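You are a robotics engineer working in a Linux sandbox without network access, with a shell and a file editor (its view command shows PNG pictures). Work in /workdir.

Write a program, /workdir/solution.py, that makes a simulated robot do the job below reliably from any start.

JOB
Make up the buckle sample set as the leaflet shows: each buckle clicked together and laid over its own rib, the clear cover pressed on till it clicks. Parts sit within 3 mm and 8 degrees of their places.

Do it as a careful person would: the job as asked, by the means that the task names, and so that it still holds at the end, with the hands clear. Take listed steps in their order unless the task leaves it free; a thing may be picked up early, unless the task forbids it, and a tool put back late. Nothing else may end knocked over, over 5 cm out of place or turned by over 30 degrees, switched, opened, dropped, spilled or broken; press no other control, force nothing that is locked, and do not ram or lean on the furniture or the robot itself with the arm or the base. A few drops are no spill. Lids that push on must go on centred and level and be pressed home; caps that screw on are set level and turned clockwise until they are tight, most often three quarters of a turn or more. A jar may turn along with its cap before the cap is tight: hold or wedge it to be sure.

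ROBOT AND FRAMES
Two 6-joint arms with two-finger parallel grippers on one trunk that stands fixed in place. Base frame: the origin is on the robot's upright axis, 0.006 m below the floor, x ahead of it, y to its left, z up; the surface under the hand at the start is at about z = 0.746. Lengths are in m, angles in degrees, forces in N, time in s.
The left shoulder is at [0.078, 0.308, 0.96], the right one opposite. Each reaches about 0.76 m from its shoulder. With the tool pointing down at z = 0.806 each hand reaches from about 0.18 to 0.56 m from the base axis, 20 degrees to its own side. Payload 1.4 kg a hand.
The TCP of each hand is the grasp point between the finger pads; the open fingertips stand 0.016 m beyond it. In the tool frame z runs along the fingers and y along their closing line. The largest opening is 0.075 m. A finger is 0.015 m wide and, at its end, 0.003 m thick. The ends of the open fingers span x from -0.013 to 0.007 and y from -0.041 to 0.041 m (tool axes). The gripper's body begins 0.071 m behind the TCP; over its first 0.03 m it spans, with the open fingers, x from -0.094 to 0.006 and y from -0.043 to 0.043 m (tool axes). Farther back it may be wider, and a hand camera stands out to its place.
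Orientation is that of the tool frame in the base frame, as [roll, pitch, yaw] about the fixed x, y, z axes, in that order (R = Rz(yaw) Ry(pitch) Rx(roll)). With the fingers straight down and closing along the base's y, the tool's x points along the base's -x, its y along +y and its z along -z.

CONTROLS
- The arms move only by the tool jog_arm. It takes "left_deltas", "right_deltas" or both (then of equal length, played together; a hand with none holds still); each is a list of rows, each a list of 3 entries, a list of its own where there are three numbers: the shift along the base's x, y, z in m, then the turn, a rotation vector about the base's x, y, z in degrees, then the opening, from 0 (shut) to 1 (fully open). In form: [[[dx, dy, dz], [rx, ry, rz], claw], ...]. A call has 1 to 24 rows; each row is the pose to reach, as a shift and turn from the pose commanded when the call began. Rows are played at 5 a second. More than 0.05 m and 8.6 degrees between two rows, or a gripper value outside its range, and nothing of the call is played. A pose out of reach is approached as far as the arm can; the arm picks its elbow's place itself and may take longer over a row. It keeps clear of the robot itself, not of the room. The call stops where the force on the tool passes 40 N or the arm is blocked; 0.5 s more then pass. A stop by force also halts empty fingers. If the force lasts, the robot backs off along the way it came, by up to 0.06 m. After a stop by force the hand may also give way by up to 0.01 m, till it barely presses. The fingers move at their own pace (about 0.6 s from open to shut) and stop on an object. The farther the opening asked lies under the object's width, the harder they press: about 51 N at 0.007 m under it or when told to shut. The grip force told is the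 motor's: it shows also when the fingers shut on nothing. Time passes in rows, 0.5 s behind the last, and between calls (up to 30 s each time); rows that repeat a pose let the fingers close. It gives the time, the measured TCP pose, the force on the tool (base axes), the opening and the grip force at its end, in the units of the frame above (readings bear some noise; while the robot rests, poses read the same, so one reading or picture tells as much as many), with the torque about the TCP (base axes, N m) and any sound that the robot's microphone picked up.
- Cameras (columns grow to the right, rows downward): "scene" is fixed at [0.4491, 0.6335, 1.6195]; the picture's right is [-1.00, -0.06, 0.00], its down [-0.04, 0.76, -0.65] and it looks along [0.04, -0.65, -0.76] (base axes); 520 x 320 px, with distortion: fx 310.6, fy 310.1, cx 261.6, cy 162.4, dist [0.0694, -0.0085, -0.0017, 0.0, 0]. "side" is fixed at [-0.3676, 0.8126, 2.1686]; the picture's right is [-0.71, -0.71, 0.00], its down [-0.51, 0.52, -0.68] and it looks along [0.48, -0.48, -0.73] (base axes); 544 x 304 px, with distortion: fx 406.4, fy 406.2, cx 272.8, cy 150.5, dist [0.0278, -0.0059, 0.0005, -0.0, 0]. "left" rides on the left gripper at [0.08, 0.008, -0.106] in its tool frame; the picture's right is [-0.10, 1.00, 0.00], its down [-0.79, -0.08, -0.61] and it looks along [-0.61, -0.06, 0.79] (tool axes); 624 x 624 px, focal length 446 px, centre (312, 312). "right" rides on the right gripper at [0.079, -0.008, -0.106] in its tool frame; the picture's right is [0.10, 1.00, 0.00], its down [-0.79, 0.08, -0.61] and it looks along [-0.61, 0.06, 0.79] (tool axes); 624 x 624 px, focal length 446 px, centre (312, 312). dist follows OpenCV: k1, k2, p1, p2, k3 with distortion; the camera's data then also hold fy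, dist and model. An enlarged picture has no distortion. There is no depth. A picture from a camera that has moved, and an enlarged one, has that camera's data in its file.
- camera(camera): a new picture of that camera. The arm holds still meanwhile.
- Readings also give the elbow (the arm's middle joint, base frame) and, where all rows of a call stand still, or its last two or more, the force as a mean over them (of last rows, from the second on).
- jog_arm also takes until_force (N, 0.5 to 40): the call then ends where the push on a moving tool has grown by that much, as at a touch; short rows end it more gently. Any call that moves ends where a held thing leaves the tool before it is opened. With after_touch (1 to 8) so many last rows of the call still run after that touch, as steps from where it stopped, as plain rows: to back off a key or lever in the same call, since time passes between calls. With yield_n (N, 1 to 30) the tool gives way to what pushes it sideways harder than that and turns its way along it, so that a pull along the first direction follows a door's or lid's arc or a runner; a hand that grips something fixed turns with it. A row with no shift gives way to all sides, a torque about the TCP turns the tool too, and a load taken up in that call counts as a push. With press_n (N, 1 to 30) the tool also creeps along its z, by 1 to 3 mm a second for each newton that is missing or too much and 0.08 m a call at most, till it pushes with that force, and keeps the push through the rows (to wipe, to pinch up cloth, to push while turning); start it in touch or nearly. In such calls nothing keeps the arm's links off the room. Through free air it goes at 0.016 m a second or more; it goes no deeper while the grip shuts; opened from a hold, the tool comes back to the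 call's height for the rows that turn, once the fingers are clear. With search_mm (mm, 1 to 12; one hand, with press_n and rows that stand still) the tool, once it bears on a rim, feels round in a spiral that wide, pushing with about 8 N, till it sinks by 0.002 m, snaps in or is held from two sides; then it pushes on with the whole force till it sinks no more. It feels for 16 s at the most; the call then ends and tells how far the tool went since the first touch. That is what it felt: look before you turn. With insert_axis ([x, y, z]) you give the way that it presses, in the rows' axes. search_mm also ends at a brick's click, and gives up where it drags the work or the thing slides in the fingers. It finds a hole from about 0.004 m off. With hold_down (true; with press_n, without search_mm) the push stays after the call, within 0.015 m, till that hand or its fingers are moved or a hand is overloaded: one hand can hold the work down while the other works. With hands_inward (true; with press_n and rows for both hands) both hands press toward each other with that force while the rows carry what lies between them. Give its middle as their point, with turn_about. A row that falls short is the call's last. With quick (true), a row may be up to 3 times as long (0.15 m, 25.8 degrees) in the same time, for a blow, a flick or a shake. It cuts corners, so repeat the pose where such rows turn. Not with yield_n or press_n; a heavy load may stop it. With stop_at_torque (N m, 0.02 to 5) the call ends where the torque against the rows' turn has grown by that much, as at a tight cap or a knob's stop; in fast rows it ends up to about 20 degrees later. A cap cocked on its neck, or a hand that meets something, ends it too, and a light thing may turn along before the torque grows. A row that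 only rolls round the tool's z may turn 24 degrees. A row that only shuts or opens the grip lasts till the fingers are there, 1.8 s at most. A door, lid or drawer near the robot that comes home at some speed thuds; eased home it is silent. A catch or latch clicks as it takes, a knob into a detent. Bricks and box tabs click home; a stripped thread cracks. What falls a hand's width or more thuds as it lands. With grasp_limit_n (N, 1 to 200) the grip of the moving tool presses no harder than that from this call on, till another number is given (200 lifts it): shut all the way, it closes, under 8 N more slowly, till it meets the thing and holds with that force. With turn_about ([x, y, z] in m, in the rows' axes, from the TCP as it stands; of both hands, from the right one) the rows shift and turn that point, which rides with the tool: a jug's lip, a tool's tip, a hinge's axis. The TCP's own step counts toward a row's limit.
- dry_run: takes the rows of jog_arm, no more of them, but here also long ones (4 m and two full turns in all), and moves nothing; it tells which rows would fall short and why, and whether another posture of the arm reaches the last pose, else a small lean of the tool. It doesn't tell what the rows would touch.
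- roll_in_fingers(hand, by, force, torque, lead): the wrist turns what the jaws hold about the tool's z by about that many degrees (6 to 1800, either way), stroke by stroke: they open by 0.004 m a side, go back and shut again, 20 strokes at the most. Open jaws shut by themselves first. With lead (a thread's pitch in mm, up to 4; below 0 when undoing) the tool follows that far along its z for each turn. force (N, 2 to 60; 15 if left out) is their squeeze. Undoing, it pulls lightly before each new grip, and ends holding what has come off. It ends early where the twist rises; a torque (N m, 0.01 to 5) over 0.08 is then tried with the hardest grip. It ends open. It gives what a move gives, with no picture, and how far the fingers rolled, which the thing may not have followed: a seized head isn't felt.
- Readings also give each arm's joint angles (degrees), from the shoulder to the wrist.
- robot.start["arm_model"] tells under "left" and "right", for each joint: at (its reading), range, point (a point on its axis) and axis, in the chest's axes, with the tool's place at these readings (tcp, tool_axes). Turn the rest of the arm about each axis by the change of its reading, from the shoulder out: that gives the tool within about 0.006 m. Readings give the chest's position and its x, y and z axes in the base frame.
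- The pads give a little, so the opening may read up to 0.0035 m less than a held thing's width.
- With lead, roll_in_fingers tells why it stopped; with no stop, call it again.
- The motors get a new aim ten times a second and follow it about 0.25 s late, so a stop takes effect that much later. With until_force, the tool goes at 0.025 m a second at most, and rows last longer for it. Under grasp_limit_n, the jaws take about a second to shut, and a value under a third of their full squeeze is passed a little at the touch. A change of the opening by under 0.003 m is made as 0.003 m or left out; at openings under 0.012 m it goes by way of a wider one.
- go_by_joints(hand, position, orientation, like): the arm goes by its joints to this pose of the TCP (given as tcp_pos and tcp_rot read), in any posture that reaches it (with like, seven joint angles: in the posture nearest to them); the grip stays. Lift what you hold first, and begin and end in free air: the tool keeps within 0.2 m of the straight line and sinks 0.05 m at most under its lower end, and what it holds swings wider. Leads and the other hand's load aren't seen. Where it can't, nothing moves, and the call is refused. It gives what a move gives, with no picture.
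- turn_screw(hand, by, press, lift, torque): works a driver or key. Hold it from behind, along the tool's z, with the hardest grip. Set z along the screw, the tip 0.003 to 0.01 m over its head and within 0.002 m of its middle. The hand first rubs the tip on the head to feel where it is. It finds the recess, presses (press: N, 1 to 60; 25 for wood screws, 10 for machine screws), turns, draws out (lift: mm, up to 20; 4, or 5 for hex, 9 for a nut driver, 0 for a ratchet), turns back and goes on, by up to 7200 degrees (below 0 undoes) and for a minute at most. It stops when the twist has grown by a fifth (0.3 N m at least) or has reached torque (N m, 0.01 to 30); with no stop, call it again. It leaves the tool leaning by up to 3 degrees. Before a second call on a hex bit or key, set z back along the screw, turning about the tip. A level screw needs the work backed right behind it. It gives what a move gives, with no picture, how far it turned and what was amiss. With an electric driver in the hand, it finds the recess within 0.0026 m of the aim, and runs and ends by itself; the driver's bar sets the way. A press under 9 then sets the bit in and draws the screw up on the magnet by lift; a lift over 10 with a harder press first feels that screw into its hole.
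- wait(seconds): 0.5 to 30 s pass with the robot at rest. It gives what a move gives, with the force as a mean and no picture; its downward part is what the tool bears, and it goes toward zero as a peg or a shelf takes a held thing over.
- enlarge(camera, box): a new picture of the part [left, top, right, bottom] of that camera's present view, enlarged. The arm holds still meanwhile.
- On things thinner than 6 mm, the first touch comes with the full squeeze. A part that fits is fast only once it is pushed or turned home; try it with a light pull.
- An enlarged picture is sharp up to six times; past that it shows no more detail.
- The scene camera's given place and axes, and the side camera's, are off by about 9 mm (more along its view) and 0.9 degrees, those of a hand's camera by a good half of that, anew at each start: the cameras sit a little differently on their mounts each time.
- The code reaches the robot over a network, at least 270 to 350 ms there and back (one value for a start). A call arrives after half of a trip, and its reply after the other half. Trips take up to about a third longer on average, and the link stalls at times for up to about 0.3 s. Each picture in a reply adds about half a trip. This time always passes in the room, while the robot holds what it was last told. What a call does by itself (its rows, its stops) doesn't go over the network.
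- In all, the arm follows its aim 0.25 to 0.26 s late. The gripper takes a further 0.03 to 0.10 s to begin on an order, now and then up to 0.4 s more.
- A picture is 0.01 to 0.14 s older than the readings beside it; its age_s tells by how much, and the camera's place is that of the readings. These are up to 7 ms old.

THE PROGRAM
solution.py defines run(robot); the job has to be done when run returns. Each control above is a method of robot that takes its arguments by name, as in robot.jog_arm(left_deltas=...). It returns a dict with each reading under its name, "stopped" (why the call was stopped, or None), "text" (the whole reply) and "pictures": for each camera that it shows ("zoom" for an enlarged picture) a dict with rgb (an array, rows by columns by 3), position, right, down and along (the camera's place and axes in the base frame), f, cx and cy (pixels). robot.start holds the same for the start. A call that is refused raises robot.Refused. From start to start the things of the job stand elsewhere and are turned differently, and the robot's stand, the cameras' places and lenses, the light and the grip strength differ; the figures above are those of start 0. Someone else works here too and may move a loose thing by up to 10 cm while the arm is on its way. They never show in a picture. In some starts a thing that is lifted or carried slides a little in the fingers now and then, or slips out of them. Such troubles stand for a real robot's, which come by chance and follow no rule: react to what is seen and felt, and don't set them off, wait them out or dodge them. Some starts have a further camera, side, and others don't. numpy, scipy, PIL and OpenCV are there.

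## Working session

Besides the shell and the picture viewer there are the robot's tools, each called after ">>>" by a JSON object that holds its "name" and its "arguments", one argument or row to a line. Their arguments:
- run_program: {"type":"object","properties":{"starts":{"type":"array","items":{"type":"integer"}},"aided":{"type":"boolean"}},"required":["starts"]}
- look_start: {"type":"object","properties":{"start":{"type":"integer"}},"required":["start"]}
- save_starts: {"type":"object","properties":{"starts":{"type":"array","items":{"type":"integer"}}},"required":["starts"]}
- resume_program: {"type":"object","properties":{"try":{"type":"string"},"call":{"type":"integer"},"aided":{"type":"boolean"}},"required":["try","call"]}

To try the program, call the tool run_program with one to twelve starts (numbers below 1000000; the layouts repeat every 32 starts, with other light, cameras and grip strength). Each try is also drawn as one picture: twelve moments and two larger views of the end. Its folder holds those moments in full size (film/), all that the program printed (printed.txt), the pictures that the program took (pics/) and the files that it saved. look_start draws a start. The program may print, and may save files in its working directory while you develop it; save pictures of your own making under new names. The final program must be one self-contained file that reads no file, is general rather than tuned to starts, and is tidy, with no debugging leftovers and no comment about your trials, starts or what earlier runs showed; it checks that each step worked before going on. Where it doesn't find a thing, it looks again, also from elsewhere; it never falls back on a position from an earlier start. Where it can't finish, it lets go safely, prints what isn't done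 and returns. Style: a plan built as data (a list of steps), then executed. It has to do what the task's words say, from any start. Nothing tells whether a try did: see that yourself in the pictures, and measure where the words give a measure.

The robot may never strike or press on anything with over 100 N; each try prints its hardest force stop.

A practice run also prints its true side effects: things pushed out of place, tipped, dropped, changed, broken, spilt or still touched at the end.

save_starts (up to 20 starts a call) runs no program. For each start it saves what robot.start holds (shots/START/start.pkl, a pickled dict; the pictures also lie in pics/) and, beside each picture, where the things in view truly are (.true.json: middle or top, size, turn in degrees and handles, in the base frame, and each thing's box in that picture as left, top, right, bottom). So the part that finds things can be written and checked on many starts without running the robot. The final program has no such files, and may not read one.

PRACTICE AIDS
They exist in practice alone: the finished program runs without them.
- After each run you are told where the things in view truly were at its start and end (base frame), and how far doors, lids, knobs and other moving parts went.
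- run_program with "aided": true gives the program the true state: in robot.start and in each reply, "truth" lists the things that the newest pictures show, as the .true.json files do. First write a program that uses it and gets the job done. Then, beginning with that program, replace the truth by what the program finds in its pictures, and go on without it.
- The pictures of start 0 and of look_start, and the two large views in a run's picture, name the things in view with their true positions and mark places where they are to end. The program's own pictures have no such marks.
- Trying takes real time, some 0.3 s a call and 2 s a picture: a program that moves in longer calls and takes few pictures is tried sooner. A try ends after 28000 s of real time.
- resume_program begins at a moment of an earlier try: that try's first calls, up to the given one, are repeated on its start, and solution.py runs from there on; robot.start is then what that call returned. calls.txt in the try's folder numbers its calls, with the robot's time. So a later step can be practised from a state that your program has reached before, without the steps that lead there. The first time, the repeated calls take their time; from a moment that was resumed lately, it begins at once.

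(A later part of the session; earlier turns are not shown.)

View /workdir/pics/m.png

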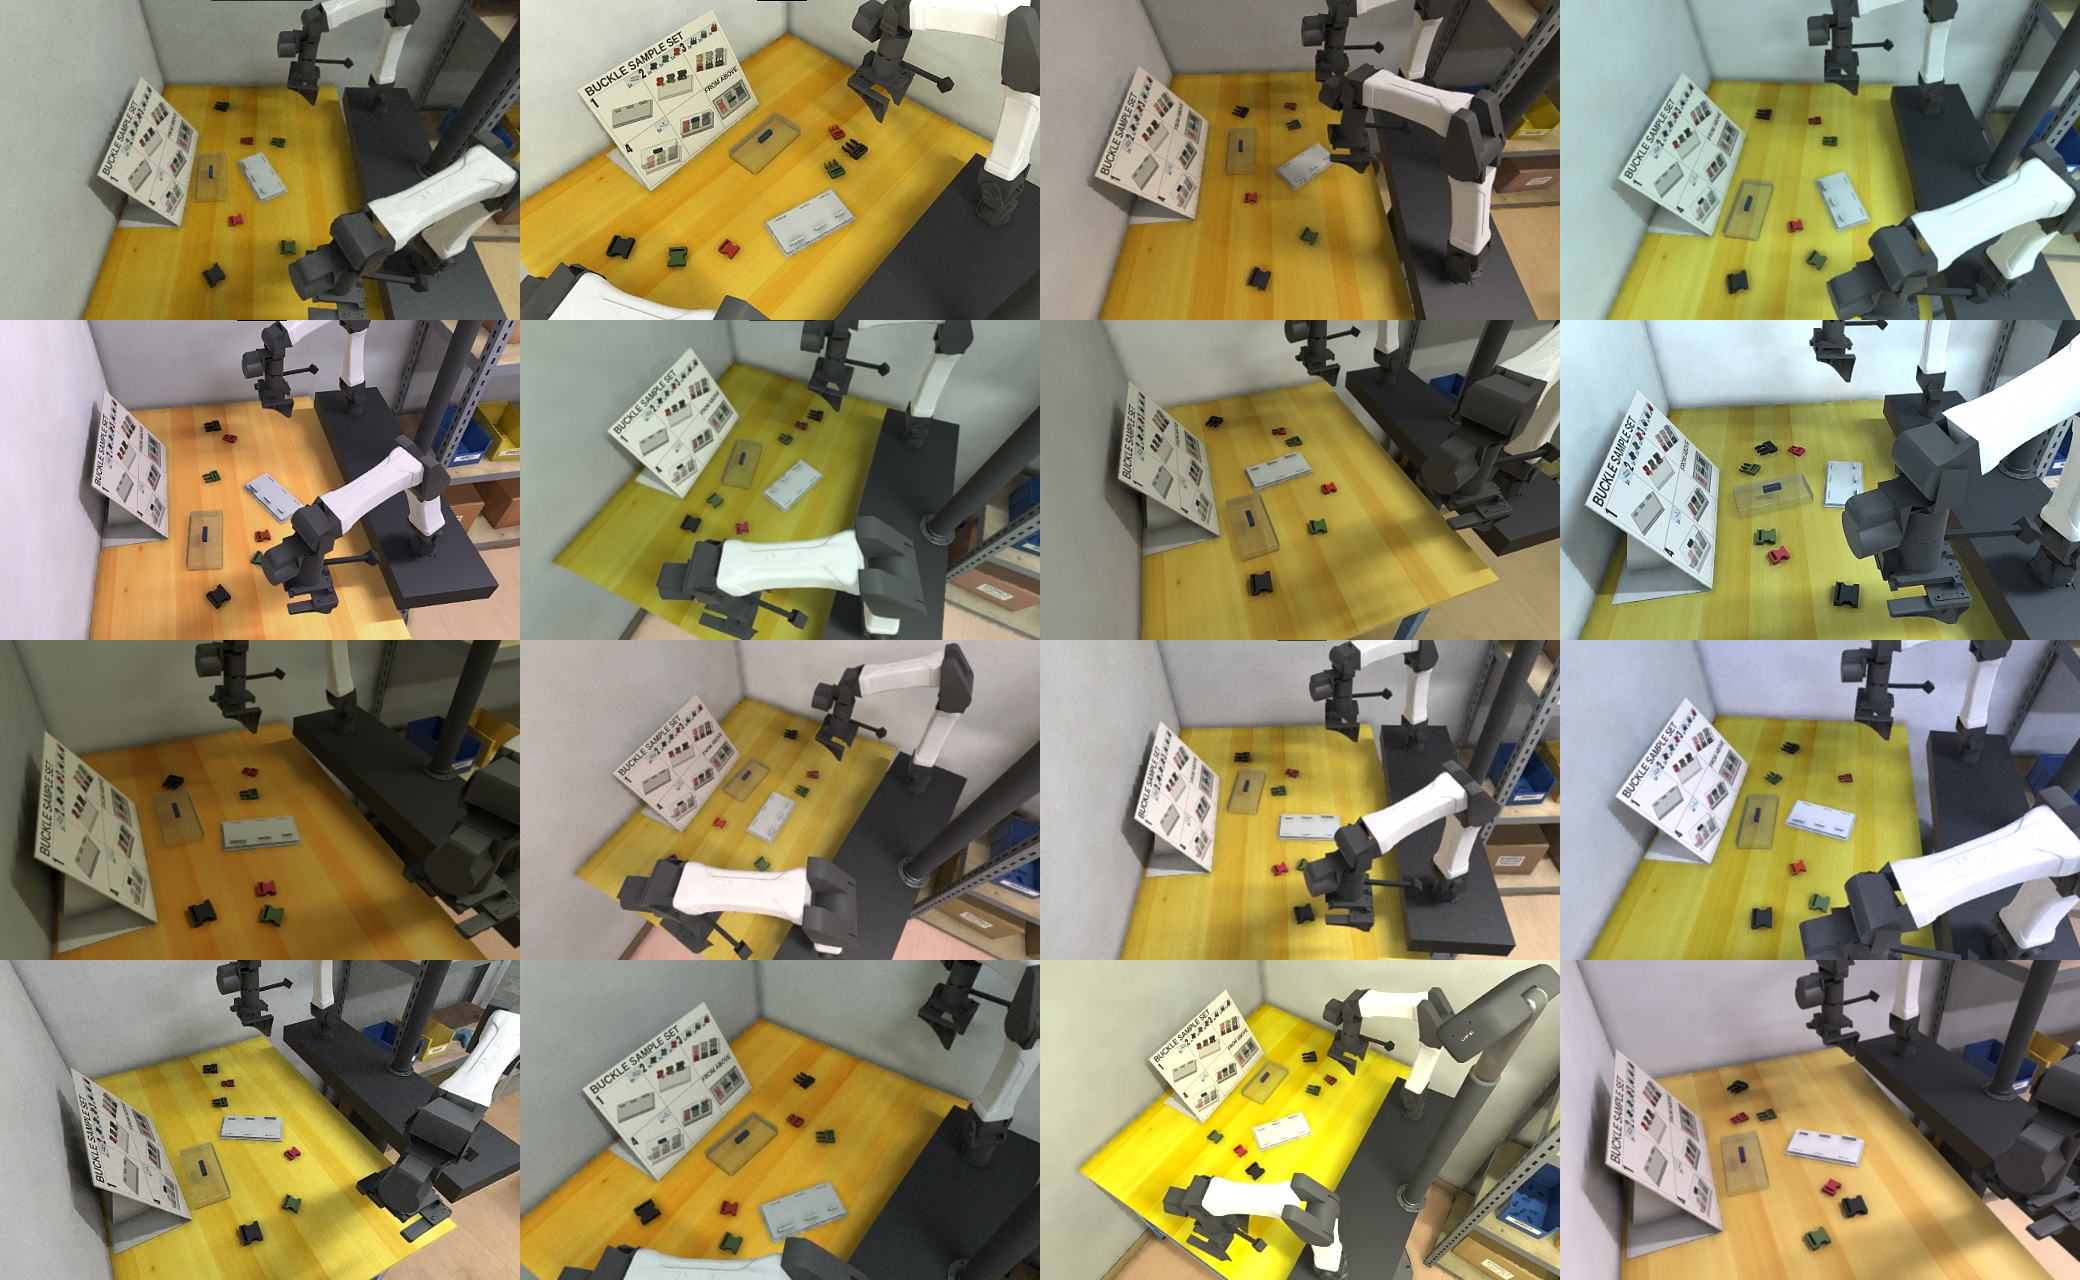

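```bash
cd /workdir; cat > solution.py <<'E'
import numpy as np
def run(robot):
    r=robot.enlarge(camera='scene', box=[50,10,250,200]); print(r['text']); print({k:(v if k!='rgb' else v.shape) for k,v in r['pictures']['zoom'].items()})
    r=robot.enlarge(camera='scene', box=[160,50,247,137])
    r=robot.enlarge(camera='scene', box=[100,30,187,117])
    r=robot.enlarge(camera='scene', box=[100,90,200,190])
    r=robot.enlarge(camera='scene', box=[240,180,340,270])
    r=robot.enlarge(camera='scene', box=[200,100,290,180])
    r=robot.enlarge(camera='scene', box=[290,115,360,185])
    print(r['text']); print({k:(v if k!='rgb' else v.shape) for k,v in r['pictures']['zoom'].items()})
    r=robot.jog_arm(right_deltas=[[[0.01,0,0],[0,0,0],1]])
    print(r['text']); print(list(r), list(r['pictures']))
    print(r.get('truth'))
E
python3 -c "
import json,numpy as np
for s in range(32):
    t=json.load(open(f'shots/{s}/pics/000_scene.true.json'))['things']
    print(s,' | '.join('%.2f %.2f %4d'%(*x['centre'][:2],x['yaw']) for x in t), t[0]['foot_top_z'][0])
"
```

```text
0 0.48 -0.04  -61 | 0.56 0.14  -71 | 0.39 0.23  -90 | 0.60 0.32  -51 | 0.55 -0.21  -88 | 0.43 -0.21 -105 | 0.68 -0.42 -101 | 0.66 -0.02  -83 0.746
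1 0.37 -0.07   74 | 0.46 0.12  -81 | 0.53 0.21 -134 | 0.65 0.28  -57 | 0.51 -0.35 -112 | 0.43 -0.24 -110 | 0.43 -0.33  -92 | 0.63 -0.17  -87 0.743
2 0.42 -0.09   40 | 0.61 0.04  -87 | 0.42 0.17 -121 | 0.55 0.30 -108 | 0.49 -0.40 -102 | 0.47 -0.29  -67 | 0.69 -0.36 -109 | 0.66 -0.15  -86 0.746
3 0.38 -0.02  -72 | 0.52 0.07  -77 | 0.46 0.18 -124 | 0.67 0.24  -76 | 0.45 -0.38  -84 | 0.40 -0.27  -98 | 0.65 -0.43  -98 | 0.66 0.01 -100 0.74
4 0.39 -0.04  -61 | 0.45 0.12  -84 | 0.47 0.20 -126 | 0.60 0.30  -58 | 0.50 -0.35 -120 | 0.59 -0.15  -75 | 0.56 -0.43  -82 | 0.62 0.11   84 0.735
5 0.39 -0.07 -112 | 0.48 0.14  -57 | 0.61 0.08 -111 | 0.64 0.19  -87 | 0.46 -0.35  -93 | 0.49 -0.26 -101 | 0.42 -0.42  -88 | 0.59 -0.09  -81 0.739
6 0.55 -0.07 -173 | 0.43 0.06  -90 | 0.51 0.19 -100 | 0.70 0.30  -97 | 0.50 -0.28  -99 | 0.46 -0.20  -85 | 0.72 -0.41  -38 | 0.69 0.13  -88 0.745
7 0.34 -0.14   79 | 0.54 0.10  -67 | 0.57 0.04  -93 | 0.41 0.22 -106 | 0.47 -0.32 -130 | 0.61 -0.24 -118 | 0.56 -0.34  -62 | 0.55 -0.10 -168 0.736
8 0.44 -0.09  -16 | 0.50 0.09 -106 | 0.52 0.16 -130 | 0.66 0.09  -89 | 0.35 -0.36 -135 | 0.40 -0.25 -103 | 0.59 -0.40  -44 | 0.63 -0.23   86 0.736
9 0.45 0.02   95 | 0.59 0.16  -79 | 0.36 0.20 -101 | 0.62 0.37 -111 | 0.42 -0.24  -58 | 0.41 -0.14  -88 | 0.63 -0.39  -70 | 0.63 -0.06  -90 0.73
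10 0.42 0.00 -180 | 0.50 0.17  -63 | 0.43 0.16 -113 | 0.43 0.32  -72 | 0.50 -0.26 -113 | 0.54 -0.16  -78 | 0.70 -0.34  -86 | 0.65 -0.15  -94 0.75
11 0.49 -0.08  -11 | 0.53 0.11  -59 | 0.45 0.20  -96 | 0.59 0.26  -77 | 0.43 -0.27  -75 | 0.69 -0.24 -120 | 0.66 -0.41 -110 | 0.68 -0.04  -84 0.741
12 0.47 -0.08  150 | 0.41 0.08  -79 | 0.50 0.23 -138 | 0.63 0.26  -98 | 0.46 -0.33 -110 | 0.53 -0.24 -105 | 0.49 -0.45 -109 | 0.68 0.04  -95 0.733
13 0.33 0.02   59 | 0.48 0.13  -63 | 0.42 0.20  -74 | 0.64 0.26 -103 | 0.53 -0.21  -90 | 0.42 -0.21  -50 | 0.60 -0.36  -95 | 0.59 -0.04   87 0.742
14 0.46 -0.09 -129 | 0.54 0.06 -107 | 0.66 0.06  -96 | 0.45 0.10 -105 | 0.41 -0.39 -103 | 0.45 -0.31  -79 | 0.54 -0.46  -51 | 0.63 -0.25  -92 0.736
15 0.43 -0.12  140 | 0.48 0.03  -59 | 0.57 0.14  -87 | 0.46 0.10 -101 | 0.61 -0.34  -77 | 0.53 -0.32  -90 | 0.57 -0.50  -58 | 0.65 -0.14  -99 0.74
16 0.41 -0.10   41 | 0.47 0.06 -110 | 0.55 0.15  -91 | 0.61 0.23  -52 | 0.60 -0.36  -65 | 0.49 -0.29 -122 | 0.58 -0.44  -88 | 0.61 -0.06  -87 0.744
17 0.46 -0.01    2 | 0.52 0.13 -110 | 0.40 0.18 -126 | 0.52 0.27  -72 | 0.38 -0.24  -73 | 0.59 -0.25  -65 | 0.49 -0.46  -85 | 0.65 -0.06  -95 0.746
18 0.41 -0.16  -16 | 0.48 0.09  -77 | 0.37 0.14 -134 | 0.57 0.13 -114 | 0.39 -0.29 -136 | 0.52 -0.32  -96 | 0.53 -0.46  -60 | 0.63 -0.11  -91 0.749
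19 0.49 -0.17  -32 | 0.59 -0.06  -84 | 0.45 0.12  -70 | 0.66 0.23 -110 | 0.46 -0.42 -116 | 0.50 -0.33 -121 | 0.51 -0.55  -80 | 0.67 -0.16  -97 0.742
20 0.49 -0.07   71 | 0.55 0.10 -114 | 0.63 0.08  -93 | 0.69 0.26  -58 | 0.52 -0.35  -79 | 0.50 -0.25  -84 | 0.59 -0.44  -45 | 0.65 -0.23  -92 0.734
21 0.42 -0.08  144 | 0.61 -0.02  -81 | 0.58 0.15  -81 | 0.54 0.23 -101 | 0.56 -0.41 -115 | 0.47 -0.29 -122 | 0.54 -0.47  -88 | 0.62 -0.24   89 0.747
22 0.43 -0.16   -4 | 0.52 0.01  -76 | 0.51 0.20 -113 | 0.47 0.30  -87 | 0.46 -0.37 -103 | 0.41 -0.27  -81 | 0.59 -0.35  -64 | 0.62 -0.08  -86 0.731
23 0.34 -0.13 -105 | 0.57 -0.05  -80 | 0.47 -0.10 -113 | 0.56 0.11  -96 | 0.39 -0.53  -82 | 0.66 -0.40 -123 | 0.41 -0.64  -70 | 0.68 -0.13   74 0.746
24 0.47 -0.10  -49 | 0.45 0.06  -55 | 0.61 0.19  -87 | 0.45 0.18 -109 | 0.40 -0.38  -89 | 0.46 -0.29  -57 | 0.45 -0.46 -111 | 0.66 -0.11  -93 0.749
25 0.36 -0.05  126 | 0.66 0.04  -48 | 0.54 0.16 -132 | 0.69 0.16  -73 | 0.52 -0.36 -136 | 0.40 -0.24 -109 | 0.44 -0.48  -84 | 0.61 -0.12   58 0.735
26 0.52 0.12   42 | 0.39 0.32   -5 | 0.52 0.34  -57 | 0.26 0.43  -66 | 0.56 -0.02  -73 | 0.73 0.10  -25 | 0.78 -0.11  -35 | 0.64 0.26  -44 0.737
27 0.40 -0.12 -157 | 0.44 0.07  -70 | 0.43 0.16  -63 | 0.64 0.27  -49 | 0.52 -0.36  -86 | 0.64 -0.20  -58 | 0.50 -0.48  -84 | 0.70 -0.38  -92 0.745
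28 0.39 -0.09  128 | 0.53 0.08  -75 | 0.44 0.15 -111 | 0.61 0.23 -112 | 0.45 -0.40 -115 | 0.50 -0.32 -108 | 0.58 -0.46  -93 | 0.64 -0.05 -102 0.749
29 0.40 -0.12   99 | 0.43 0.14  -85 | 0.51 0.21  -96 | 0.47 0.35  -95 | 0.51 -0.35  -60 | 0.52 -0.15 -111 | 0.57 -0.44 -104 | 0.63 0.13  -98 0.74
30 0.40 0.05  112 | 0.57 0.16 -109 | 0.57 0.24  -88 | 0.50 0.32  -74 | 0.41 -0.18 -130 | 0.55 -0.18  -77 | 0.54 -0.37  -88 | 0.62 -0.03  -64 0.748
31 0.43 -0.04  127 | 0.58 0.10  -92 | 0.50 0.17  -95 | 0.45 0.29  -46 | 0.48 -0.20 -112 | 0.39 -0.24  -72 | 0.58 -0.42  -46 | 0.64 -0.06  -92 0.741
```

>>> {"name": "run_program", "arguments": {
  "starts": [1],
  "aided": true
}}

```text
start 1: the program ran to its end; ended at 4 s after 8 calls; force stops 0; side effects: none; picture: runs/003_start1/film.png
truly, at the start (base frame, m): grey sample base middle [0.371, -0.071, 0.755], turned 74.0 degrees; red buckle housing middle [0.461, 0.117, 0.749], turned -81.0 degrees; green buckle housing middle [0.534, 0.211, 0.749], turned -134.0 degrees; black buckle housing middle [0.651, 0.284, 0.75], turned -57.0 degrees; red buckle tongue middle [0.508, -0.347, 0.749], turned -112.0 degrees; green buckle tongue middle [0.429, -0.237, 0.749], turned -110.0 degrees; black buckle tongue middle [0.431, -0.329, 0.75], turned -92.0 degrees; clear sample cover middle [0.626, -0.175, 0.766], turned -87.0 degrees
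truly, at the end (base frame, m): grey sample base middle [0.371, -0.071, 0.755], turned 74.0 degrees; red buckle housing middle [0.461, 0.117, 0.749], turned -81.0 degrees; green buckle housing middle [0.534, 0.211, 0.749], turned -134.0 degrees; black buckle housing middle [0.651, 0.284, 0.75], turned -57.0 degrees; red buckle tongue middle [0.508, -0.347, 0.749], turned -112.0 degrees; green buckle tongue middle [0.429, -0.237, 0.749], turned -110.0 degrees; black buckle tongue middle [0.431, -0.329, 0.75], turned -92.0 degrees; clear sample cover middle [0.626, -0.175, 0.766], turned -87.0 degrees
78 ]), 'f': 1944.9, 'cx': -29.6, 'cy': 217.0, 'age_s': 0.073, 'rgb': (321, 520, 3)}
time_s: 4.2
left_tcp_pos: [0.2936, 0.4039, 0.9552]
left_tcp_rot: [179.4, -2.2, -179.3]
left_contact_force: [0.6, -0.1, 0.9]
left_wrist_torque: [0.01, 0.0, -0.01]
left_width: 0.075
left_grip_force: 0.1
left_joint angles: [-19.9, 7.3, 0.0, 102.8, 71.7, 91.3, -19.2]
left_elbow: [0.111, 0.3181, 1.2222]
right_tcp_pos: [0.3618, -0.324, 0.9568]
right_tcp_rot: [179.1, 0.7, -178.3]
right_contact_force: [-2.8, 0.2, -2.0]
right_wrist_torque: [-0.01, 0.03, 0.0]
right_width: 0.075
right_grip_force: 0.1
right_joint angles: [-4.2, 15.9, 0.0, 91.6, 71.9, 89.0, -5.9]
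right_elbow: [0.152, -0.307, 1.2141]
right joints allow a turn about the tool's z of: [130.0, -110.0]
chest position: [-0.0001, 0.0002, 0.9599]
chest axes: [[1.0, 0.0, 0.0], [0.0, 1.0, 0.0], [0.0, 0.0, 1.0]]
['stopped', 'text', 'time_s', 'left_tcp_pos', 'left_tcp_rot', 'left_contact_force', 'left_wrist_torque', 'left_width', 'left_grip_force', 'left_joint angles', 'left_elbow', 'right_tcp_pos', 'right_tcp_rot', 'right_contact_force', 'right_wrist_torque', 'right_width', 'right_grip_force', 'right_joint angles', 'right_elbow', "right joints allow a turn about the tool's z of", 'chest position', 'chest axes', 'truth', 'pictures'] []
[{'name': 'grey sample base', 'centre': [0.371, -0.071, 0.755], 'size': [0.204, 0.108, 0.025], 'yaw': 74.0, 'tilt': 0, 'foot_top_z': [0.743, 0.768]}, {'name': 'red buckle housing', 'centre': [0.461, 0.117, 0.749], 'size': [0.034, 0.012, 0.04], 'yaw': -81.0, 'tilt': 90, 'foot_top_z': [0.743, 0.755]}, {'name': 'green buckle housing', 'centre': [0.534, 0.211, 0.749], 'size': [0.041, 0.013, 0.044], 'yaw': -134.0, 'tilt': 90, 'foot_top_z': [0.743, 0.756]}, {'name': 'black buckle housing', 'centre': [0.651, 0.284, 0.75], 'size': [0.049, 0.015, 0.049], 'yaw': -57.0, 'tilt': 90, 'foot_top_z': [0.743, 0.758]}, {'name': 'red buckle tongue', 'centre': [0.508, -0.347, 0.749], 'size': [0.034, 0.012, 0.05], 'yaw': -112.0, 'tilt': 90, 'foot_top_z': [0.743, 0.755]}, {'name': 'green buckle tongue', 'centre': [0.429, -0.237, 0.749], 'size': [0.041, 0.013, 0.054], 'yaw': -110.0, 'tilt': 90, 'foot_top_z': [0.743, 0.756]}, {'name': 'black buckle tongue', 'centre': [0.431, -0.329, 0.75], 'size': [0.049, 0.015, 0.059], 'yaw': -92.0, 'tilt': 90, 'foot_top_z': [0.743, 0.758]}, {'name': 'clear sample cover', 'centre': [0.626, -0.175, 0.766], 'size': [0.199, 0.103, 0.047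], 'yaw': -87.0, 'tilt': 0, 'foot_top_z': [0.743, 0.79]}]
```

```bash
cd /workdir; ls runs/003_start1 runs/003_start1/*/; cat runs/003_start1/calls.txt; head -30 runs/003_start1/printed.txt; cat > mont.py <<'E'
import sys,cv2,numpy as np
def mont(files,cols,out='pics/m.png',scale=1.0,label=True):
    ims=[cv2.imread(f) if isinstance(f,str) else f for f in files]
    ims=[cv2.resize(i,None,fx=scale,fy=scale,interpolation=cv2.INTER_AREA if scale<1 else cv2.INTER_CUBIC) for i in ims]
    h=max(i.shape[0] for i in ims); w=max(i.shape[1] for i in ims)
    rows=(len(ims)+cols-1)//cols
    M=np.zeros((rows*h,cols*w,3),np.uint8)
    for k,i in enumerate(ims):
        if label and isinstance(files[k],str):
            p=files[k].split('/'); cv2.putText(i,(p[1] if len(p)>2 else '')+' '+p[-1][:-4],(3,12),0,0.4,(255,0,255),1)
        M[k//cols*h:k//cols*h+i.shape[0],k%cols*w:k%cols*w+i.shape[1]]=i
    cv2.imwrite(out,M)
if __name__=='__main__':
    mont(sys.argv[3:],int(sys.argv[1]),scale=float(sys.argv[2]))
E
python3 mont.py 3 1.2 runs/003_start1/pics/*zoom*.png
```

```text
runs/003_start1:
calls.txt
film
film.png
pics
printed.txt
solution.py

runs/003_start1/film/:
00_0s.png
01_0s.png
02_0s.png
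03_0s.png
04_0s.png
05_0s.png
06_4s.png
07_4s.png
08_4s.png
09_4s.png
10_4s.png
11_4s.png

runs/003_start1/pics/:
000_left.json
000_left.png
000_right.json
000_right.png
000_scene.json
000_scene.png
000_side.json
000_side.png
001_zoom.json
001_zoom.png
002_zoom.json
002_zoom.png
003_zoom.json
003_zoom.png
004_zoom.json
004_zoom.png
005_zoom.json
005_zoom.png
006_zoom.json
006_zoom.png
007_zoom.json
007_zoom.png
1 0.2 s enlarge
2 0.7 s enlarge
3 1.1 s enlarge
4 1.6 s enlarge
5 2.1 s enlarge
6 2.6 s enlarge
7 3.1 s enlarge
8 4.2 s jog_arm
1.70 times; it has an f, cx and cy of its own
{'position': array([0.0587, 0.3582, 1.6526]), 'right': array([-0.7378, -0.675 ,  0.    ]), 'down': array([-0.5252,  0.574 , -0.6282]), 'along': array([ 0.4241, -0.4635, -0.778 ]), 'f': 722.3, 'cx': 442.9, 'cy': 256.8, 'age_s': 0.059, 'rgb': (321, 520, 3)}
4.58 times; it has an f, cx and cy of its own
{'position': array([0.0587, 0.3582, 1.6526]), 'right': array([-0.7378, -0.675 ,  0.    ]), 'down': array([-0.5252,  0.574 , -0.6282]), 'along': array([ 0.4241, -0.4635, -0.778 ]), 'f': 1944.9, 'cx': -29.6, 'cy': 217.0, 'age_s': 0.073, 'rgb': (321, 520, 3)}
time_s: 4.2
left_tcp_pos: [0.2936, 0.4039, 0.9552]
left_tcp_rot: [179.4, -2.2, -179.3]
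left_contact_force: [0.6, -0.1, 0.9]
left_wrist_torque: [0.01, 0.0, -0.01]
left_width: 0.075
left_grip_force: 0.1
left_joint angles: [-19.9, 7.3, 0.0, 102.8, 71.7, 91.3, -19.2]
left_elbow: [0.111, 0.3181, 1.2222]
right_tcp_pos: [0.3618, -0.324, 0.9568]
right_tcp_rot: [179.1, 0.7, -178.3]
right_contact_force: [-2.8, 0.2, -2.0]
right_wrist_torque: [-0.01, 0.03, 0.0]
right_width: 0.075
right_grip_force: 0.1
right_joint angles: [-4.2, 15.9, 0.0, 91.6, 71.9, 89.0, -5.9]
right_elbow: [0.152, -0.307, 1.2141]
right joints allow a turn about the tool's z of: [130.0, -110.0]
chest position: [-0.0001, 0.0002, 0.9599]
chest axes: [[1.0, 0.0, 0.0], [0.0, 1.0, 0.0], [0.0, 0.0, 1.0]]
['stopped', 'text', 'time_s', 'left_tcp_pos', 'left_tcp_rot', 'left_contact_force', 'left_wrist_torque', 'left_width', 'left_grip_force', 'left_joint angles', 'left_elbow', 'right_tcp_pos', 'right_tcp_rot', 'right_contact_force', 'right_wrist_torque', 'right_width', 'right_grip_force', 'right_joint angles', 'right_elbow', "right joints allow a turn about the tool's z of", 'chest position', 'chest axes', 'truth', 'pictures'] []
[{'name': 'grey sample base', 'centre': [0.371, -0.071, 0.755], 'size': [0.204, 0.108, 0.025], 'yaw': 74.0, 'tilt': 0, 'foot_top_z': [0.743, 0.768]}, {'name': 'red buckle housing', 'centre': [0.461, 0.117, 0.749], 'size': [0.034, 0.012, 0.04], 'yaw': -81.0, 'tilt': 90, 'foot_top_z': [0.743, 0.755]}, {'name': 'green buckle housing', 'centre': [0.534, 0.211, 0.749], 'size': [0.041, 0.013, 0.044], 'yaw': -134.0, 'tilt': 90, 'foot_top_z': [0.743, 0.756]}, {'name': 'black buckle housing', 'centre': [0.651, 0.284, 0.75], 'size': [0.049, 0.015, 0.049], 'yaw': -57.0, 'tilt': 90, 'foot_top_z': [0.743, 0.758]}, {'name': 'red buckle tongue', 'centre': [0.508, -0.347, 0.749], 'size': [0.034, 0.012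, 0.05], 'yaw': -112.0, 'tilt': 90, 'foot_top_z': [0.743, 0.755]}, {'name': 'green buckle tongue', 'centre': [0.429, -0.237, 0.749], 'size': [0.041, 0.013, 0.054], 'yaw': -110.0, 'tilt': 90, 'foot_top_z': [0.743, 0.756]}, {'name': 'black buckle tongue', 'centre': [0.431, -0.329, 0.75], 'size': [0.049, 0.015, 0.059], 'yaw': -92.0, 'tilt': 90, 'foot_top_z': [0.743, 0.758]}, {'name': 'clear sample cover', 'centre': [0.626, -0.175, 0.766], 'size': [0.199, 0.103, 0.047], 'yaw': -87.0, 'tilt': 0, 'foot_top_z': [0.743, 0.79]}]
```

View /workdir/pics/m.png

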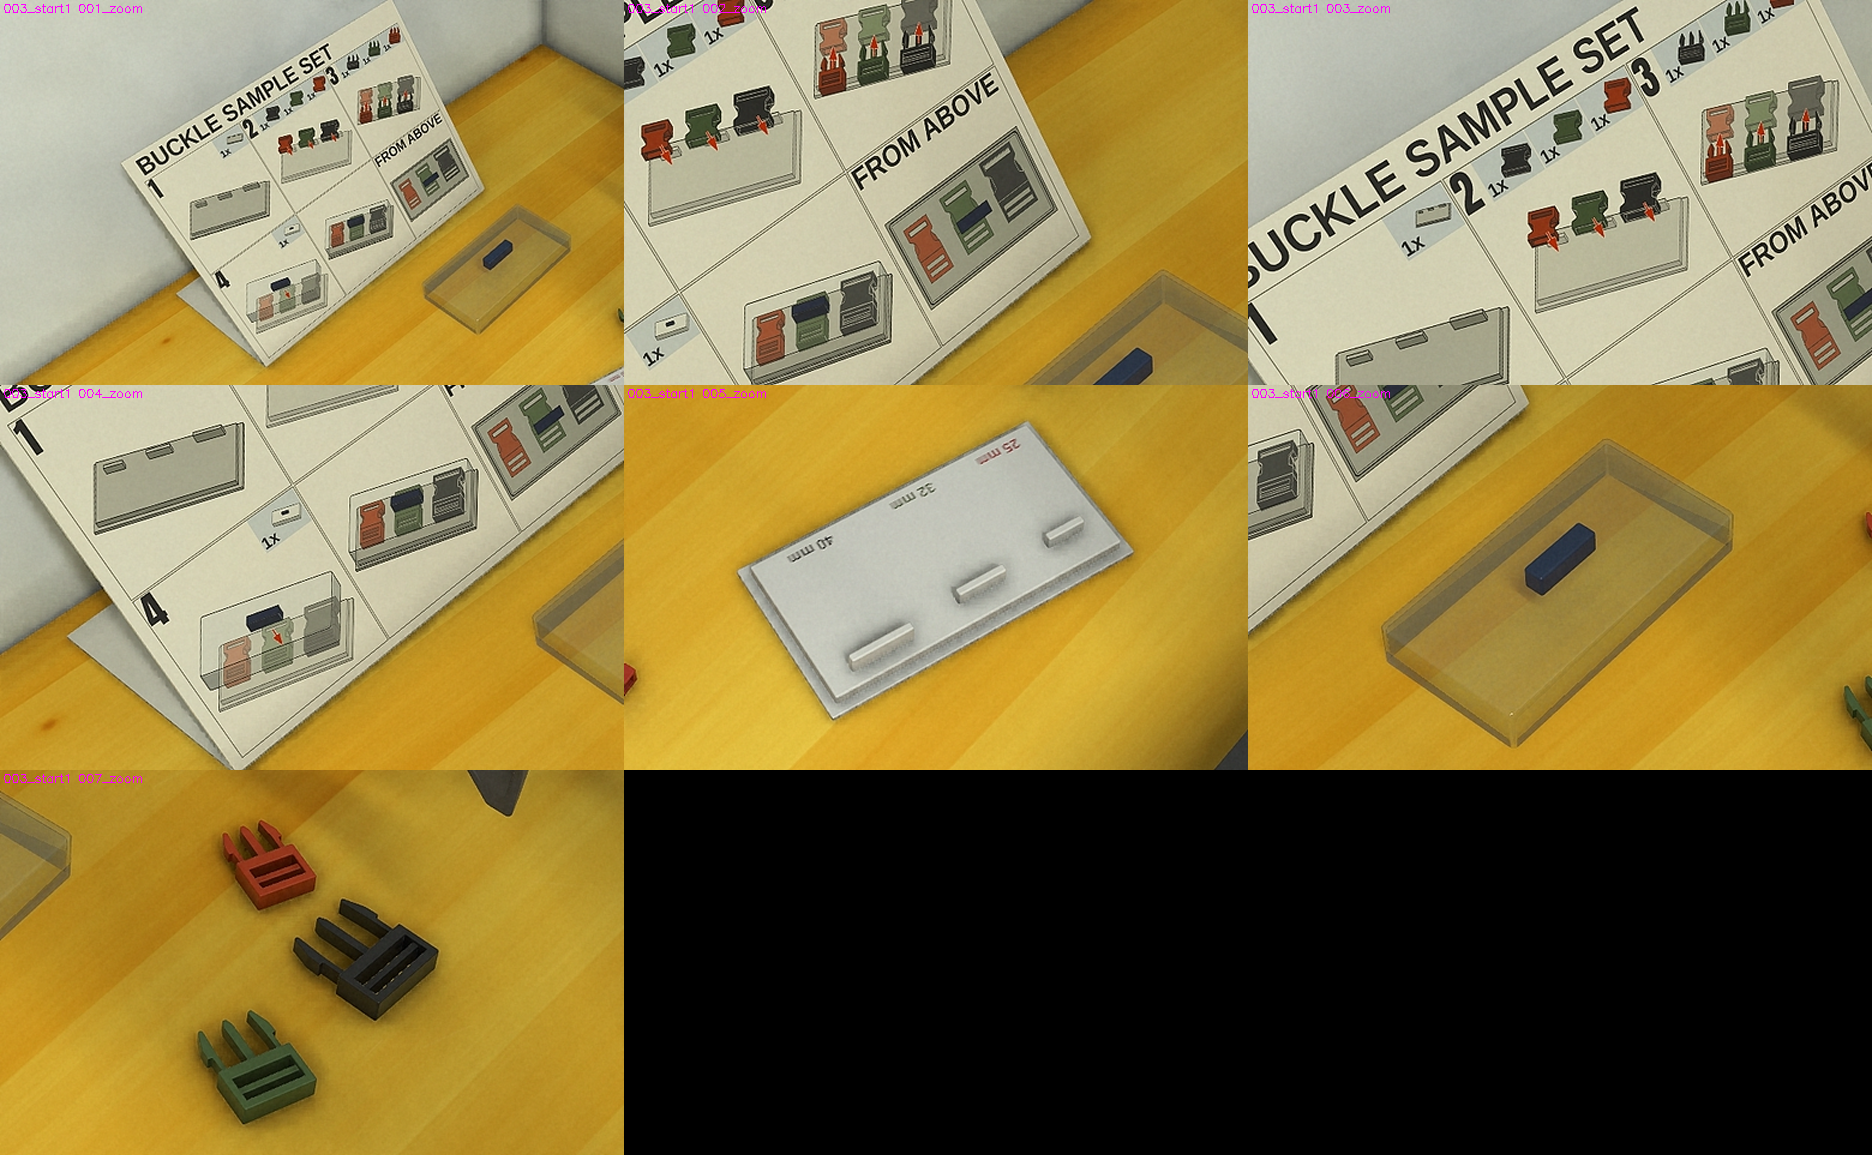

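```bash
cd /workdir
cat > lib0.py <<'E'
import numpy as np, pickle
from scipy.spatial.transform import Rotation as Rot
R0=np.diag([-1.,1,-1])
def Rz(a): return Rot.from_euler('z',a,degrees=True).as_matrix()
def Ry(a): return Rot.from_euler('y',a,degrees=True).as_matrix()
def Rx(a): return Rot.from_euler('x',a,degrees=True).as_matrix()
class B:
    def __init__(s,robot):
        s.robot=robot; s.r=robot.start; s.claw={'left':1,'right':1}
        s.truth={t['name']:t for t in robot.start.get('truth',[])}
    def pose(s,h):
        return np.array(s.r[h+'_tcp_pos']),Rot.from_euler('xyz',s.r[h+'_tcp_rot'],degrees=True).as_matrix()
    def jog(s,h,rows,**k):
        s.r=s.robot.jog_arm(**{h+'_deltas':[[list(map(float,a)),list(map(float,b)),float(c)] for a,b,c in rows]},**k)
        if s.r['stopped']: print('STOP',s.r['stopped'])
        return s.r
    def go(s,h,p,R,claw=None,step=0.03,**k):
        if claw is not None: s.claw[h]=claw
        p0,Ra=s.pose(h); d=np.array(p)-p0; w=Rot.from_matrix(R@Ra.T).as_rotvec(degrees=True)
        n=int(max(np.linalg.norm(d)/step,np.linalg.norm(w)/8))+1
        return s.jog(h,[(d*(i+1)/n,w*(i+1)/n,s.claw[h]) for i in range(n)],**k)
    def cam(s,c): return s.robot.camera(camera=c)['pictures'][c]
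    def zoom(s,c,pic,P,rad):
        d=np.array(P)-pic['position']; z=d@pic['along']; u=pic['cx']+pic['f']*(d@pic['right'])/z; v=pic['cy']+pic['f']*(d@pic['down'])/z
        r=rad*pic['f']/z; H,W=pic['rgb'].shape[:2]
        u=np.clip(u,r,W-r); v=np.clip(v,r,H-r)
        return s.robot.enlarge(camera=c,box=[int(u-r),int(v-r),int(u+r),int(v+r)])['pictures']['zoom']
E
cat lib0.py > solution.py; cat >> solution.py <<'E'
def run(robot):
    b=B(robot)
    for n,t in b.truth.items():
        h='left' if 'housing' in n else 'right'
        P=np.array(t['centre']); big='sample' in n
        yaw=t['yaw']+90
        views=[(0,0.05,0.17 if big else 0.10),(0,-0.03,0.07),(75,-0.03,0.07),(-75,-0.03,0.07)]
        if big: views=[(0,-0.02,0.2),(0,-0.03,0.14),(80,-0.04,0.2)]
        for dy,fw,up in views:
            R=Rz(yaw+dy)@R0
            p=P+Rz(yaw+dy)@[fw-(0 if big or fw<0 else 0.02),0,up]
            b.go(h,p,R); b.go(h,p,R)
            pic=b.cam(h); z=b.zoom(h,pic,P,0.125 if big else 0.05)
            print(n,dy,np.round(b.pose(h)[0]-p,4),b.r[h+'_tcp_rot'],b.r[h+'_joint angles'],b.r[h+'_contact_force'])
        b.go(h,b.pose(h)[0]+[0,0,0.05],R0)
        if n=='black buckle housing': b.go(h,[0.3,0.4,0.96],R0)
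        if 'base' in n: b.go(h,[0.3,-0.3,0.96],R0)
    h='right'
    p=np.array([0.42,-0.1,0.86]); b.go(h,p,R0)
    for i in range(6):
        b.go(h,p,R0); print('int',np.round((b.pose(h)[0]-p)*1000,1),b.r[h+'_tcp_rot'],b.r[h+'_joint angles'],b.r[h+'_contact_force'])
    for ax in range(3):
        for sg in [1]*7+[-1]*10:
            d=np.zeros(3); d[ax]=sg*0.001
            b.jog(h,[(d,[0,0,0],1)]); print(ax,sg,np.round((b.pose(h)[0]-p)*1000,1),b.r[h+'_tcp_rot'],b.r[h+'_joint angles'],b.r[h+'_contact_force'])
E
```

```text
(no output)
```

>>> {"name": "run_program", "arguments": {
  "starts": [0],
  "aided": true
}}

```text
start 0: the program ran to its end; ended at 219 s after 188 calls; force stops 0; side effects: none; picture: runs/004_start0/film.png
truly, at the start (base frame, m): grey sample base middle [0.484, -0.043, 0.759], turned -61.0 degrees; red buckle housing middle [0.555, 0.142, 0.752], turned -71.0 degrees; green buckle housing middle [0.391, 0.226, 0.753], turned -90.0 degrees; black buckle housing middle [0.598, 0.319, 0.754], turned -51.0 degrees; red buckle tongue middle [0.55, -0.213, 0.752], turned -88.0 degrees; green buckle tongue middle [0.428, -0.211, 0.753], turned -105.0 degrees; black buckle tongue middle [0.677, -0.417, 0.754], turned -101.0 degrees; clear sample cover middle [0.657, -0.024, 0.77], turned -83.0 degrees
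truly, at the end (base frame, m): grey sample base middle [0.484, -0.043, 0.759], turned -61.0 degrees; red buckle housing middle [0.596, 0.185, 0.752], turned -72.0 degrees; green buckle housing middle [0.391, 0.226, 0.753], turned -90.0 degrees; black buckle housing middle [0.598, 0.319, 0.754], turned -51.0 degrees; red buckle tongue middle [0.55, -0.213, 0.752], turned -88.0 degrees; green buckle tongue middle [0.428, -0.211, 0.753], turned -105.0 degrees; black buckle tongue middle [0.677, -0.417, 0.754], turned -101.0 degrees; clear sample cover middle [0.657, -0.024, 0.77], turned -83.0 degrees; leaflet middle [0.832, -0.034, 0.879], turned -87.0 degrees
] [1.2, 0.8, -0.4]
1 -1 [-4.4 -0.1 -2.1] [-179.7, -0.4, -179.6] [26.6, 43.7, 0.0, 72.1, 64.7, 90.1, 26.2] [1.1, 0.4, 0.5]
1 -1 [-4.  -0.7 -1.9] [-179.7, -0.4, -179.7] [26.5, 43.7, 0.0, 72.1, 64.7, 90.1, 26.2] [3.5, 1.3, 0.2]
1 -1 [-4.  -0.7 -1.9] [-179.7, -0.4, -179.7] [26.5, 43.7, 0.0, 72.1, 64.7, 90.1, 26.2] [3.6, 1.6, -0.2]
1 -1 [-3.8 -1.5 -2.1] [-179.7, -0.4, -179.8] [26.4, 43.7, 0.0, 72.1, 64.6, 90.1, 26.2] [3.4, 2.1, -0.4]
1 -1 [-4.3 -1.6 -1.7] [-179.7, -0.4, -179.8] [26.4, 43.5, 0.0, 72.4, 64.6, 90.1, 26.2] [2.6, 1.7, -0.1]
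1 -1 [-4.2 -1.7 -1.7] [-179.7, -0.4, -179.8] [26.4, 43.5, 0.0, 72.4, 64.6, 90.1, 26.2] [4.9, 2.8, 0.3]
1 -1 [-4.3 -2.8 -1.4] [-179.7, -0.4, -179.9] [26.3, 43.3, 0.0, 72.6, 64.5, 90.1, 26.2] [3.5, 2.9, 0.9]
2 1 [-4.4 -3.1 -0.8] [-179.7, -0.3, -179.9] [26.3, 43.2, 0.0, 72.7, 64.5, 90.1, 26.2] [3.3, 2.5, 0.2]
2 1 [-4.4 -3.1 -0.7] [-179.7, -0.3, -179.9] [26.3, 43.2, 0.0, 72.7, 64.5, 90.1, 26.2] [2.7, 2.9, -0.3]
2 1 [-4.4 -3.  -0.7] [-179.7, -0.3, -179.9] [26.3, 43.2, 0.0, 72.7, 64.5, 90.1, 26.2] [2.8, 1.2, -0.4]
2 1 [-4.5 -3.  -0.7] [-179.7, -0.3, -179.9] [26.3, 43.2, 0.0, 72.7, 64.5, 90.1, 26.2] [1.7, 1.0, -0.2]
2 1 [-4.4 -3.  -0.5] [-179.7, -0.3, -179.9] [26.3, 43.2, 0.0, 72.7, 64.6, 90.1, 26.2] [2.4, 2.0, -0.4]
2 1 [-4.3 -3.1  0. ] [-179.8, -0.3, -179.9] [26.3, 43.1, 0.0, 72.7, 64.6, 90.1, 26.2] [1.3, 1.8, -1.0]
2 1 [-4.3 -3.1  0.1] [-179.7, -0.3, -179.9] [26.3, 43.1, 0.0, 72.7, 64.6, 90.1, 26.2] [1.1, 1.5, -1.3]
2 -1 [-4.3 -3.1  0.1] [-179.7, -0.3, -179.9] [26.3, 43.1, 0.0, 72.7, 64.6, 90.1, 26.2] [3.1, 0.9, -0.9]
2 -1 [-4.3 -3.1  0. ] [-179.8, -0.3, -179.9] [26.3, 43.1, 0.0, 72.7, 64.6, 90.1, 26.2] [1.5, 1.6, -0.1]
2 -1 [-4.2 -3.1  0. ] [-179.8, -0.3, -179.9] [26.3, 43.1, 0.0, 72.7, 64.6, 90.1, 26.2] [2.5, 2.1, -0.2]
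2 -1 [-4.2 -3.1 -0.1] [-179.8, -0.3, -179.9] [26.3, 43.1, 0.0, 72.7, 64.5, 90.1, 26.2] [2.9, 0.6, 0.2]
2 -1 [-4.2 -3.1 -0.1] [-179.8, -0.3, -179.9] [26.3, 43.1, 0.0, 72.7, 64.5, 90.1, 26.2] [3.5, 2.2, -0.6]
2 -1 [-4.2 -3.1 -0.1] [-179.8, -0.3, -179.9] [26.3, 43.1, 0.0, 72.7, 64.5, 90.1, 26.2] [2.3, 2.1, 0.0]
2 -1 [-4.9 -3.5 -0.8] [-179.7, -0.4, -179.9] [26.3, 43.1, 0.0, 73.0, 64.5, 90.1, 26.2] [3.6, 2.7, -0.5]
2 -1 [-5.1 -3.4 -1.7] [-179.7, -0.4, -179.9] [26.3, 43.1, 0.0, 73.1, 64.2, 90.1, 26.2] [4.3, 2.0, -0.5]
2 -1 [-4.8 -3.3 -1.8] [-179.7, -0.3, -179.9] [26.3, 43.1, 0.0, 73.1, 64.2, 90.1, 26.2] [3.4, 2.8, 0.0]
2 -1 [-4.7 -3.2 -2.3] [-179.8, -0.3, -179.9] [26.3, 43.1, 0.0, 73.2, 64.0, 90.1, 26.2] [3.4, 1.4, -0.3]
```

```bash
cd /workdir; head -56 runs/004_start0/printed.txt | cut -c1-150 | sed -n '1,8p;28,56p'; ls runs/004_start0/pics/*zoom.png | wc -l; python3 mont.py 4 0.75 $(ls runs/004_start0/pics/*zoom.png | sed -n '1,3p;8,15p') $(ls runs/004_start0/pics/*_left.png | sed -n 7p)
```

```text
grey sample base 0 [-0.0416 -0.0519  0.0047] [178.5, 1.9, -160.0] [26.9, 43.6, 0.0, 47.8, 86.5, 88.8, 6.9] [-4.8, -2.6, -1.2]
grey sample base 0 [-0.0127 -0.0154  0.0212] [179.6, 1.3, -153.9] [30.0, 56.2, 0.0, 35.1, 87.4, 89.7, 3.9] [-4.3, -2.5, -0.4]
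grey sample base 80 [-0.0477  0.0052 -0.0367] [-180.0, 2.0, -145.8] [30.3, 56.1, 0.0, 34.6, 87.3, 89.8, -3.9] [-1.7, -1.5, -0.6]
red buckle housing 0 [-0.0579  0.0596  0.0284] [-179.8, 1.6, -165.2] [8.8, 66.3, 0.0, 24.7, 87.5, 90.5, 23.6] [-4.2, 0.8, -0.5]
red buckle housing 0 [-0.0046  0.0135  0.0057] [179.8, -0.5, -161.2] [15.5, 76.5, 0.0, 16.8, 87.2, 89.9, 34.3] [-1.3, -0.5, 0.7]
red buckle housing 75 [-0.0011 -0.0027 -0.01  ] [179.7, 0.1, -85.4] [16.6, 67.1, 0.0, 39.0, 74.3, 90.0, 111.2] [-0.4, 0.9, -0.8]
red buckle housing -75 [ 0.0254 -0.0521  0.0247] [-175.3, 0.1, -111.2] [15.4, 73.2, 0.0, 19.1, 83.1, 89.6, 84.2] [0.1, -0.5, 0.2]
green buckle housing 0 [ 0.0001 -0.0009  0.0004] [-179.4, -0.2, 179.5] [10.2, 35.6, 0.0, 86.9, 57.7, 89.3, 9.7] [4.3, -1.3, 0.6]
clear sample cover 0 [-0.0947 -0.2563 -0.0982] [178.3, 3.2, 175.3] [1.1, 70.1, 0.0, 18.8, 87.7, 88.6, 5.7] [0.9, -0.6, 0.7]
clear sample cover 0 [-0.0841 -0.2424 -0.0366] [178.2, 3.6, 175.9] [2.5, 70.1, 0.0, 18.5, 87.6, 88.6, 6.6] [-2.4, 0.0, 0.6]
clear sample cover 80 [-0.118  -0.2003 -0.1042] [178.5, 1.7, 176.7] [3.2, 70.2, 0.0, 20.4, 87.6, 88.7, 6.5] [1.4, -0.2, 0.1]
int [-0.3  2.8 -1. ] [-179.9, 0.1, -179.7] [26.7, 44.3, 0.0, 70.8, 64.9, 90.1, 26.5] [3.9, 2.2, -0.2]
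int [ 1.1  0.1 -1.1] [-179.9, 0.2, 179.5] [26.3, 44.3, 0.0, 70.9, 64.7, 90.2, 26.9] [2.6, 1.5, 0.0]
int [ 1.1 -0.5  0.6] [-180.0, 0.3, 179.3] [26.2, 43.8, 0.0, 71.2, 64.7, 90.2, 26.9] [4.0, 2.4, 1.0]
int [ 0.7 -0.2  0.7] [-179.9, 0.3, 179.4] [26.3, 43.8, 0.0, 71.2, 64.7, 90.2, 26.9] [2.6, 0.5, -0.3]
int [ 0.4 -0.6  0.4] [-180.0, 0.2, 179.4] [26.2, 43.8, 0.0, 71.4, 64.7, 90.1, 26.8] [3.0, 1.0, 0.2]
int [ 0.3 -0.6  0.4] [-180.0, 0.2, 179.7] [26.3, 43.8, 0.0, 71.3, 64.7, 90.1, 26.6] [2.9, 1.9, 0.1]
0 1 [ 0.4 -0.7  0.4] [-180.0, 0.2, 179.7] [26.3, 43.8, 0.0, 71.3, 64.7, 90.1, 26.5] [1.8, 1.3, -0.1]
0 1 [ 0.4 -0.8  0.3] [-180.0, 0.2, 179.8] [26.2, 43.8, 0.0, 71.3, 64.7, 90.1, 26.5] [1.3, 1.2, -0.2]
0 1 [ 0.5 -0.9  0.3] [-180.0, 0.2, 179.8] [26.2, 43.8, 0.0, 71.3, 64.7, 90.1, 26.4] [0.7, 0.0, 0.1]
0 1 [ 0.5 -0.9  0.3] [-180.0, 0.1, 179.8] [26.2, 43.9, 0.0, 71.3, 64.8, 90.1, 26.4] [-0.4, -0.1, -1.0]
0 1 [ 0.5 -1.   0.3] [-180.0, 0.1, 179.9] [26.2, 43.9, 0.0, 71.2, 64.8, 90.1, 26.3] [-0.7, 0.8, -1.6]
0 1 [ 0.8 -1.4  0.3] [-180.0, 0.1, 179.9] [26.2, 43.9, 0.0, 71.2, 64.8, 90.1, 26.3] [-1.7, -0.1, -0.9]
0 1 [ 3.5 -0.8  2.4] [179.8, 0.6, 179.9] [26.1, 43.9, 0.0, 70.6, 64.8, 90.1, 26.2] [-1.4, -1.0, -1.3]
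0 -1 [ 3.5 -0.7  2.4] [179.8, 0.6, 179.9] [26.1, 43.9, 0.0, 70.6, 64.8, 90.1, 26.2] [-1.4, -0.4, -0.6]
0 -1 [ 3.5 -0.7  2.5] [179.8, 0.7, 179.9] [26.1, 43.9, 0.0, 70.7, 64.8, 90.1, 26.2] [-0.1, -0.2, -1.3]
0 -1 [ 3.5 -0.6  2.5] [179.8, 0.7, 179.9] [26.1, 43.9, 0.0, 70.7, 64.8, 90.1, 26.2] [1.2, 0.1, -0.1]
0 -1 [ 3.4 -0.6  2.5] [179.8, 0.7, 179.9] [26.1, 43.8, 0.0, 70.7, 64.7, 90.1, 26.2] [0.7, 1.7, -0.1]
0 -1 [ 3.4 -0.4  2.5] [179.8, 0.7, 180.0] [26.1, 43.8, 0.0, 70.7, 64.7, 90.1, 26.2] [3.1, 1.9, -0.1]
0 -1 [ 3.2 -0.2  2.7] [179.8, 0.7, 180.0] [26.2, 43.8, 0.0, 70.7, 64.7, 90.1, 26.2] [2.7, 3.0, 0.3]
0 -1 [ 1.2 -0.8  1.2] [179.9, 0.3, 180.0] [26.2, 43.8, 0.0, 71.2, 64.7, 90.1, 26.2] [3.1, 1.6, 0.4]
0 -1 [ 1.2 -0.8  1.2] [179.9, 0.3, 180.0] [26.2, 43.8, 0.0, 71.2, 64.7, 90.1, 26.2] [3.8, 2.6, 0.7]
0 -1 [-1.1 -1.4 -0.5] [-179.9, -0.1, -179.9] [26.3, 43.8, 0.0, 71.7, 64.7, 90.1, 26.2] [3.9, 2.1, 0.1]
0 -1 [-1.6 -1.4 -0.8] [-179.8, -0.2, -179.9] [26.3, 43.8, 0.0, 71.8, 64.7, 90.1, 26.2] [2.7, 2.4, -0.2]
1 1 [-3.5 -1.8 -2.1] [-179.7, -0.4, -179.8] [26.4, 43.7, 0.0, 72.1, 64.6, 90.1, 26.2] [3.9, 1.7, 0.3]
1 1 [-3.6 -1.6 -2. ] [-179.7, -0.4, -179.8] [26.4, 43.7, 0.0, 72.1, 64.7, 90.1, 26.2] [2.0, 1.2, 0.1]
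1 1 [-3.6 -1.4 -2.1] [-179.7, -0.4, -179.8] [26.4, 43.7, 0.0, 72.1, 64.7, 90.1, 26.2] [2.0, 0.5, -1.5]
30
```

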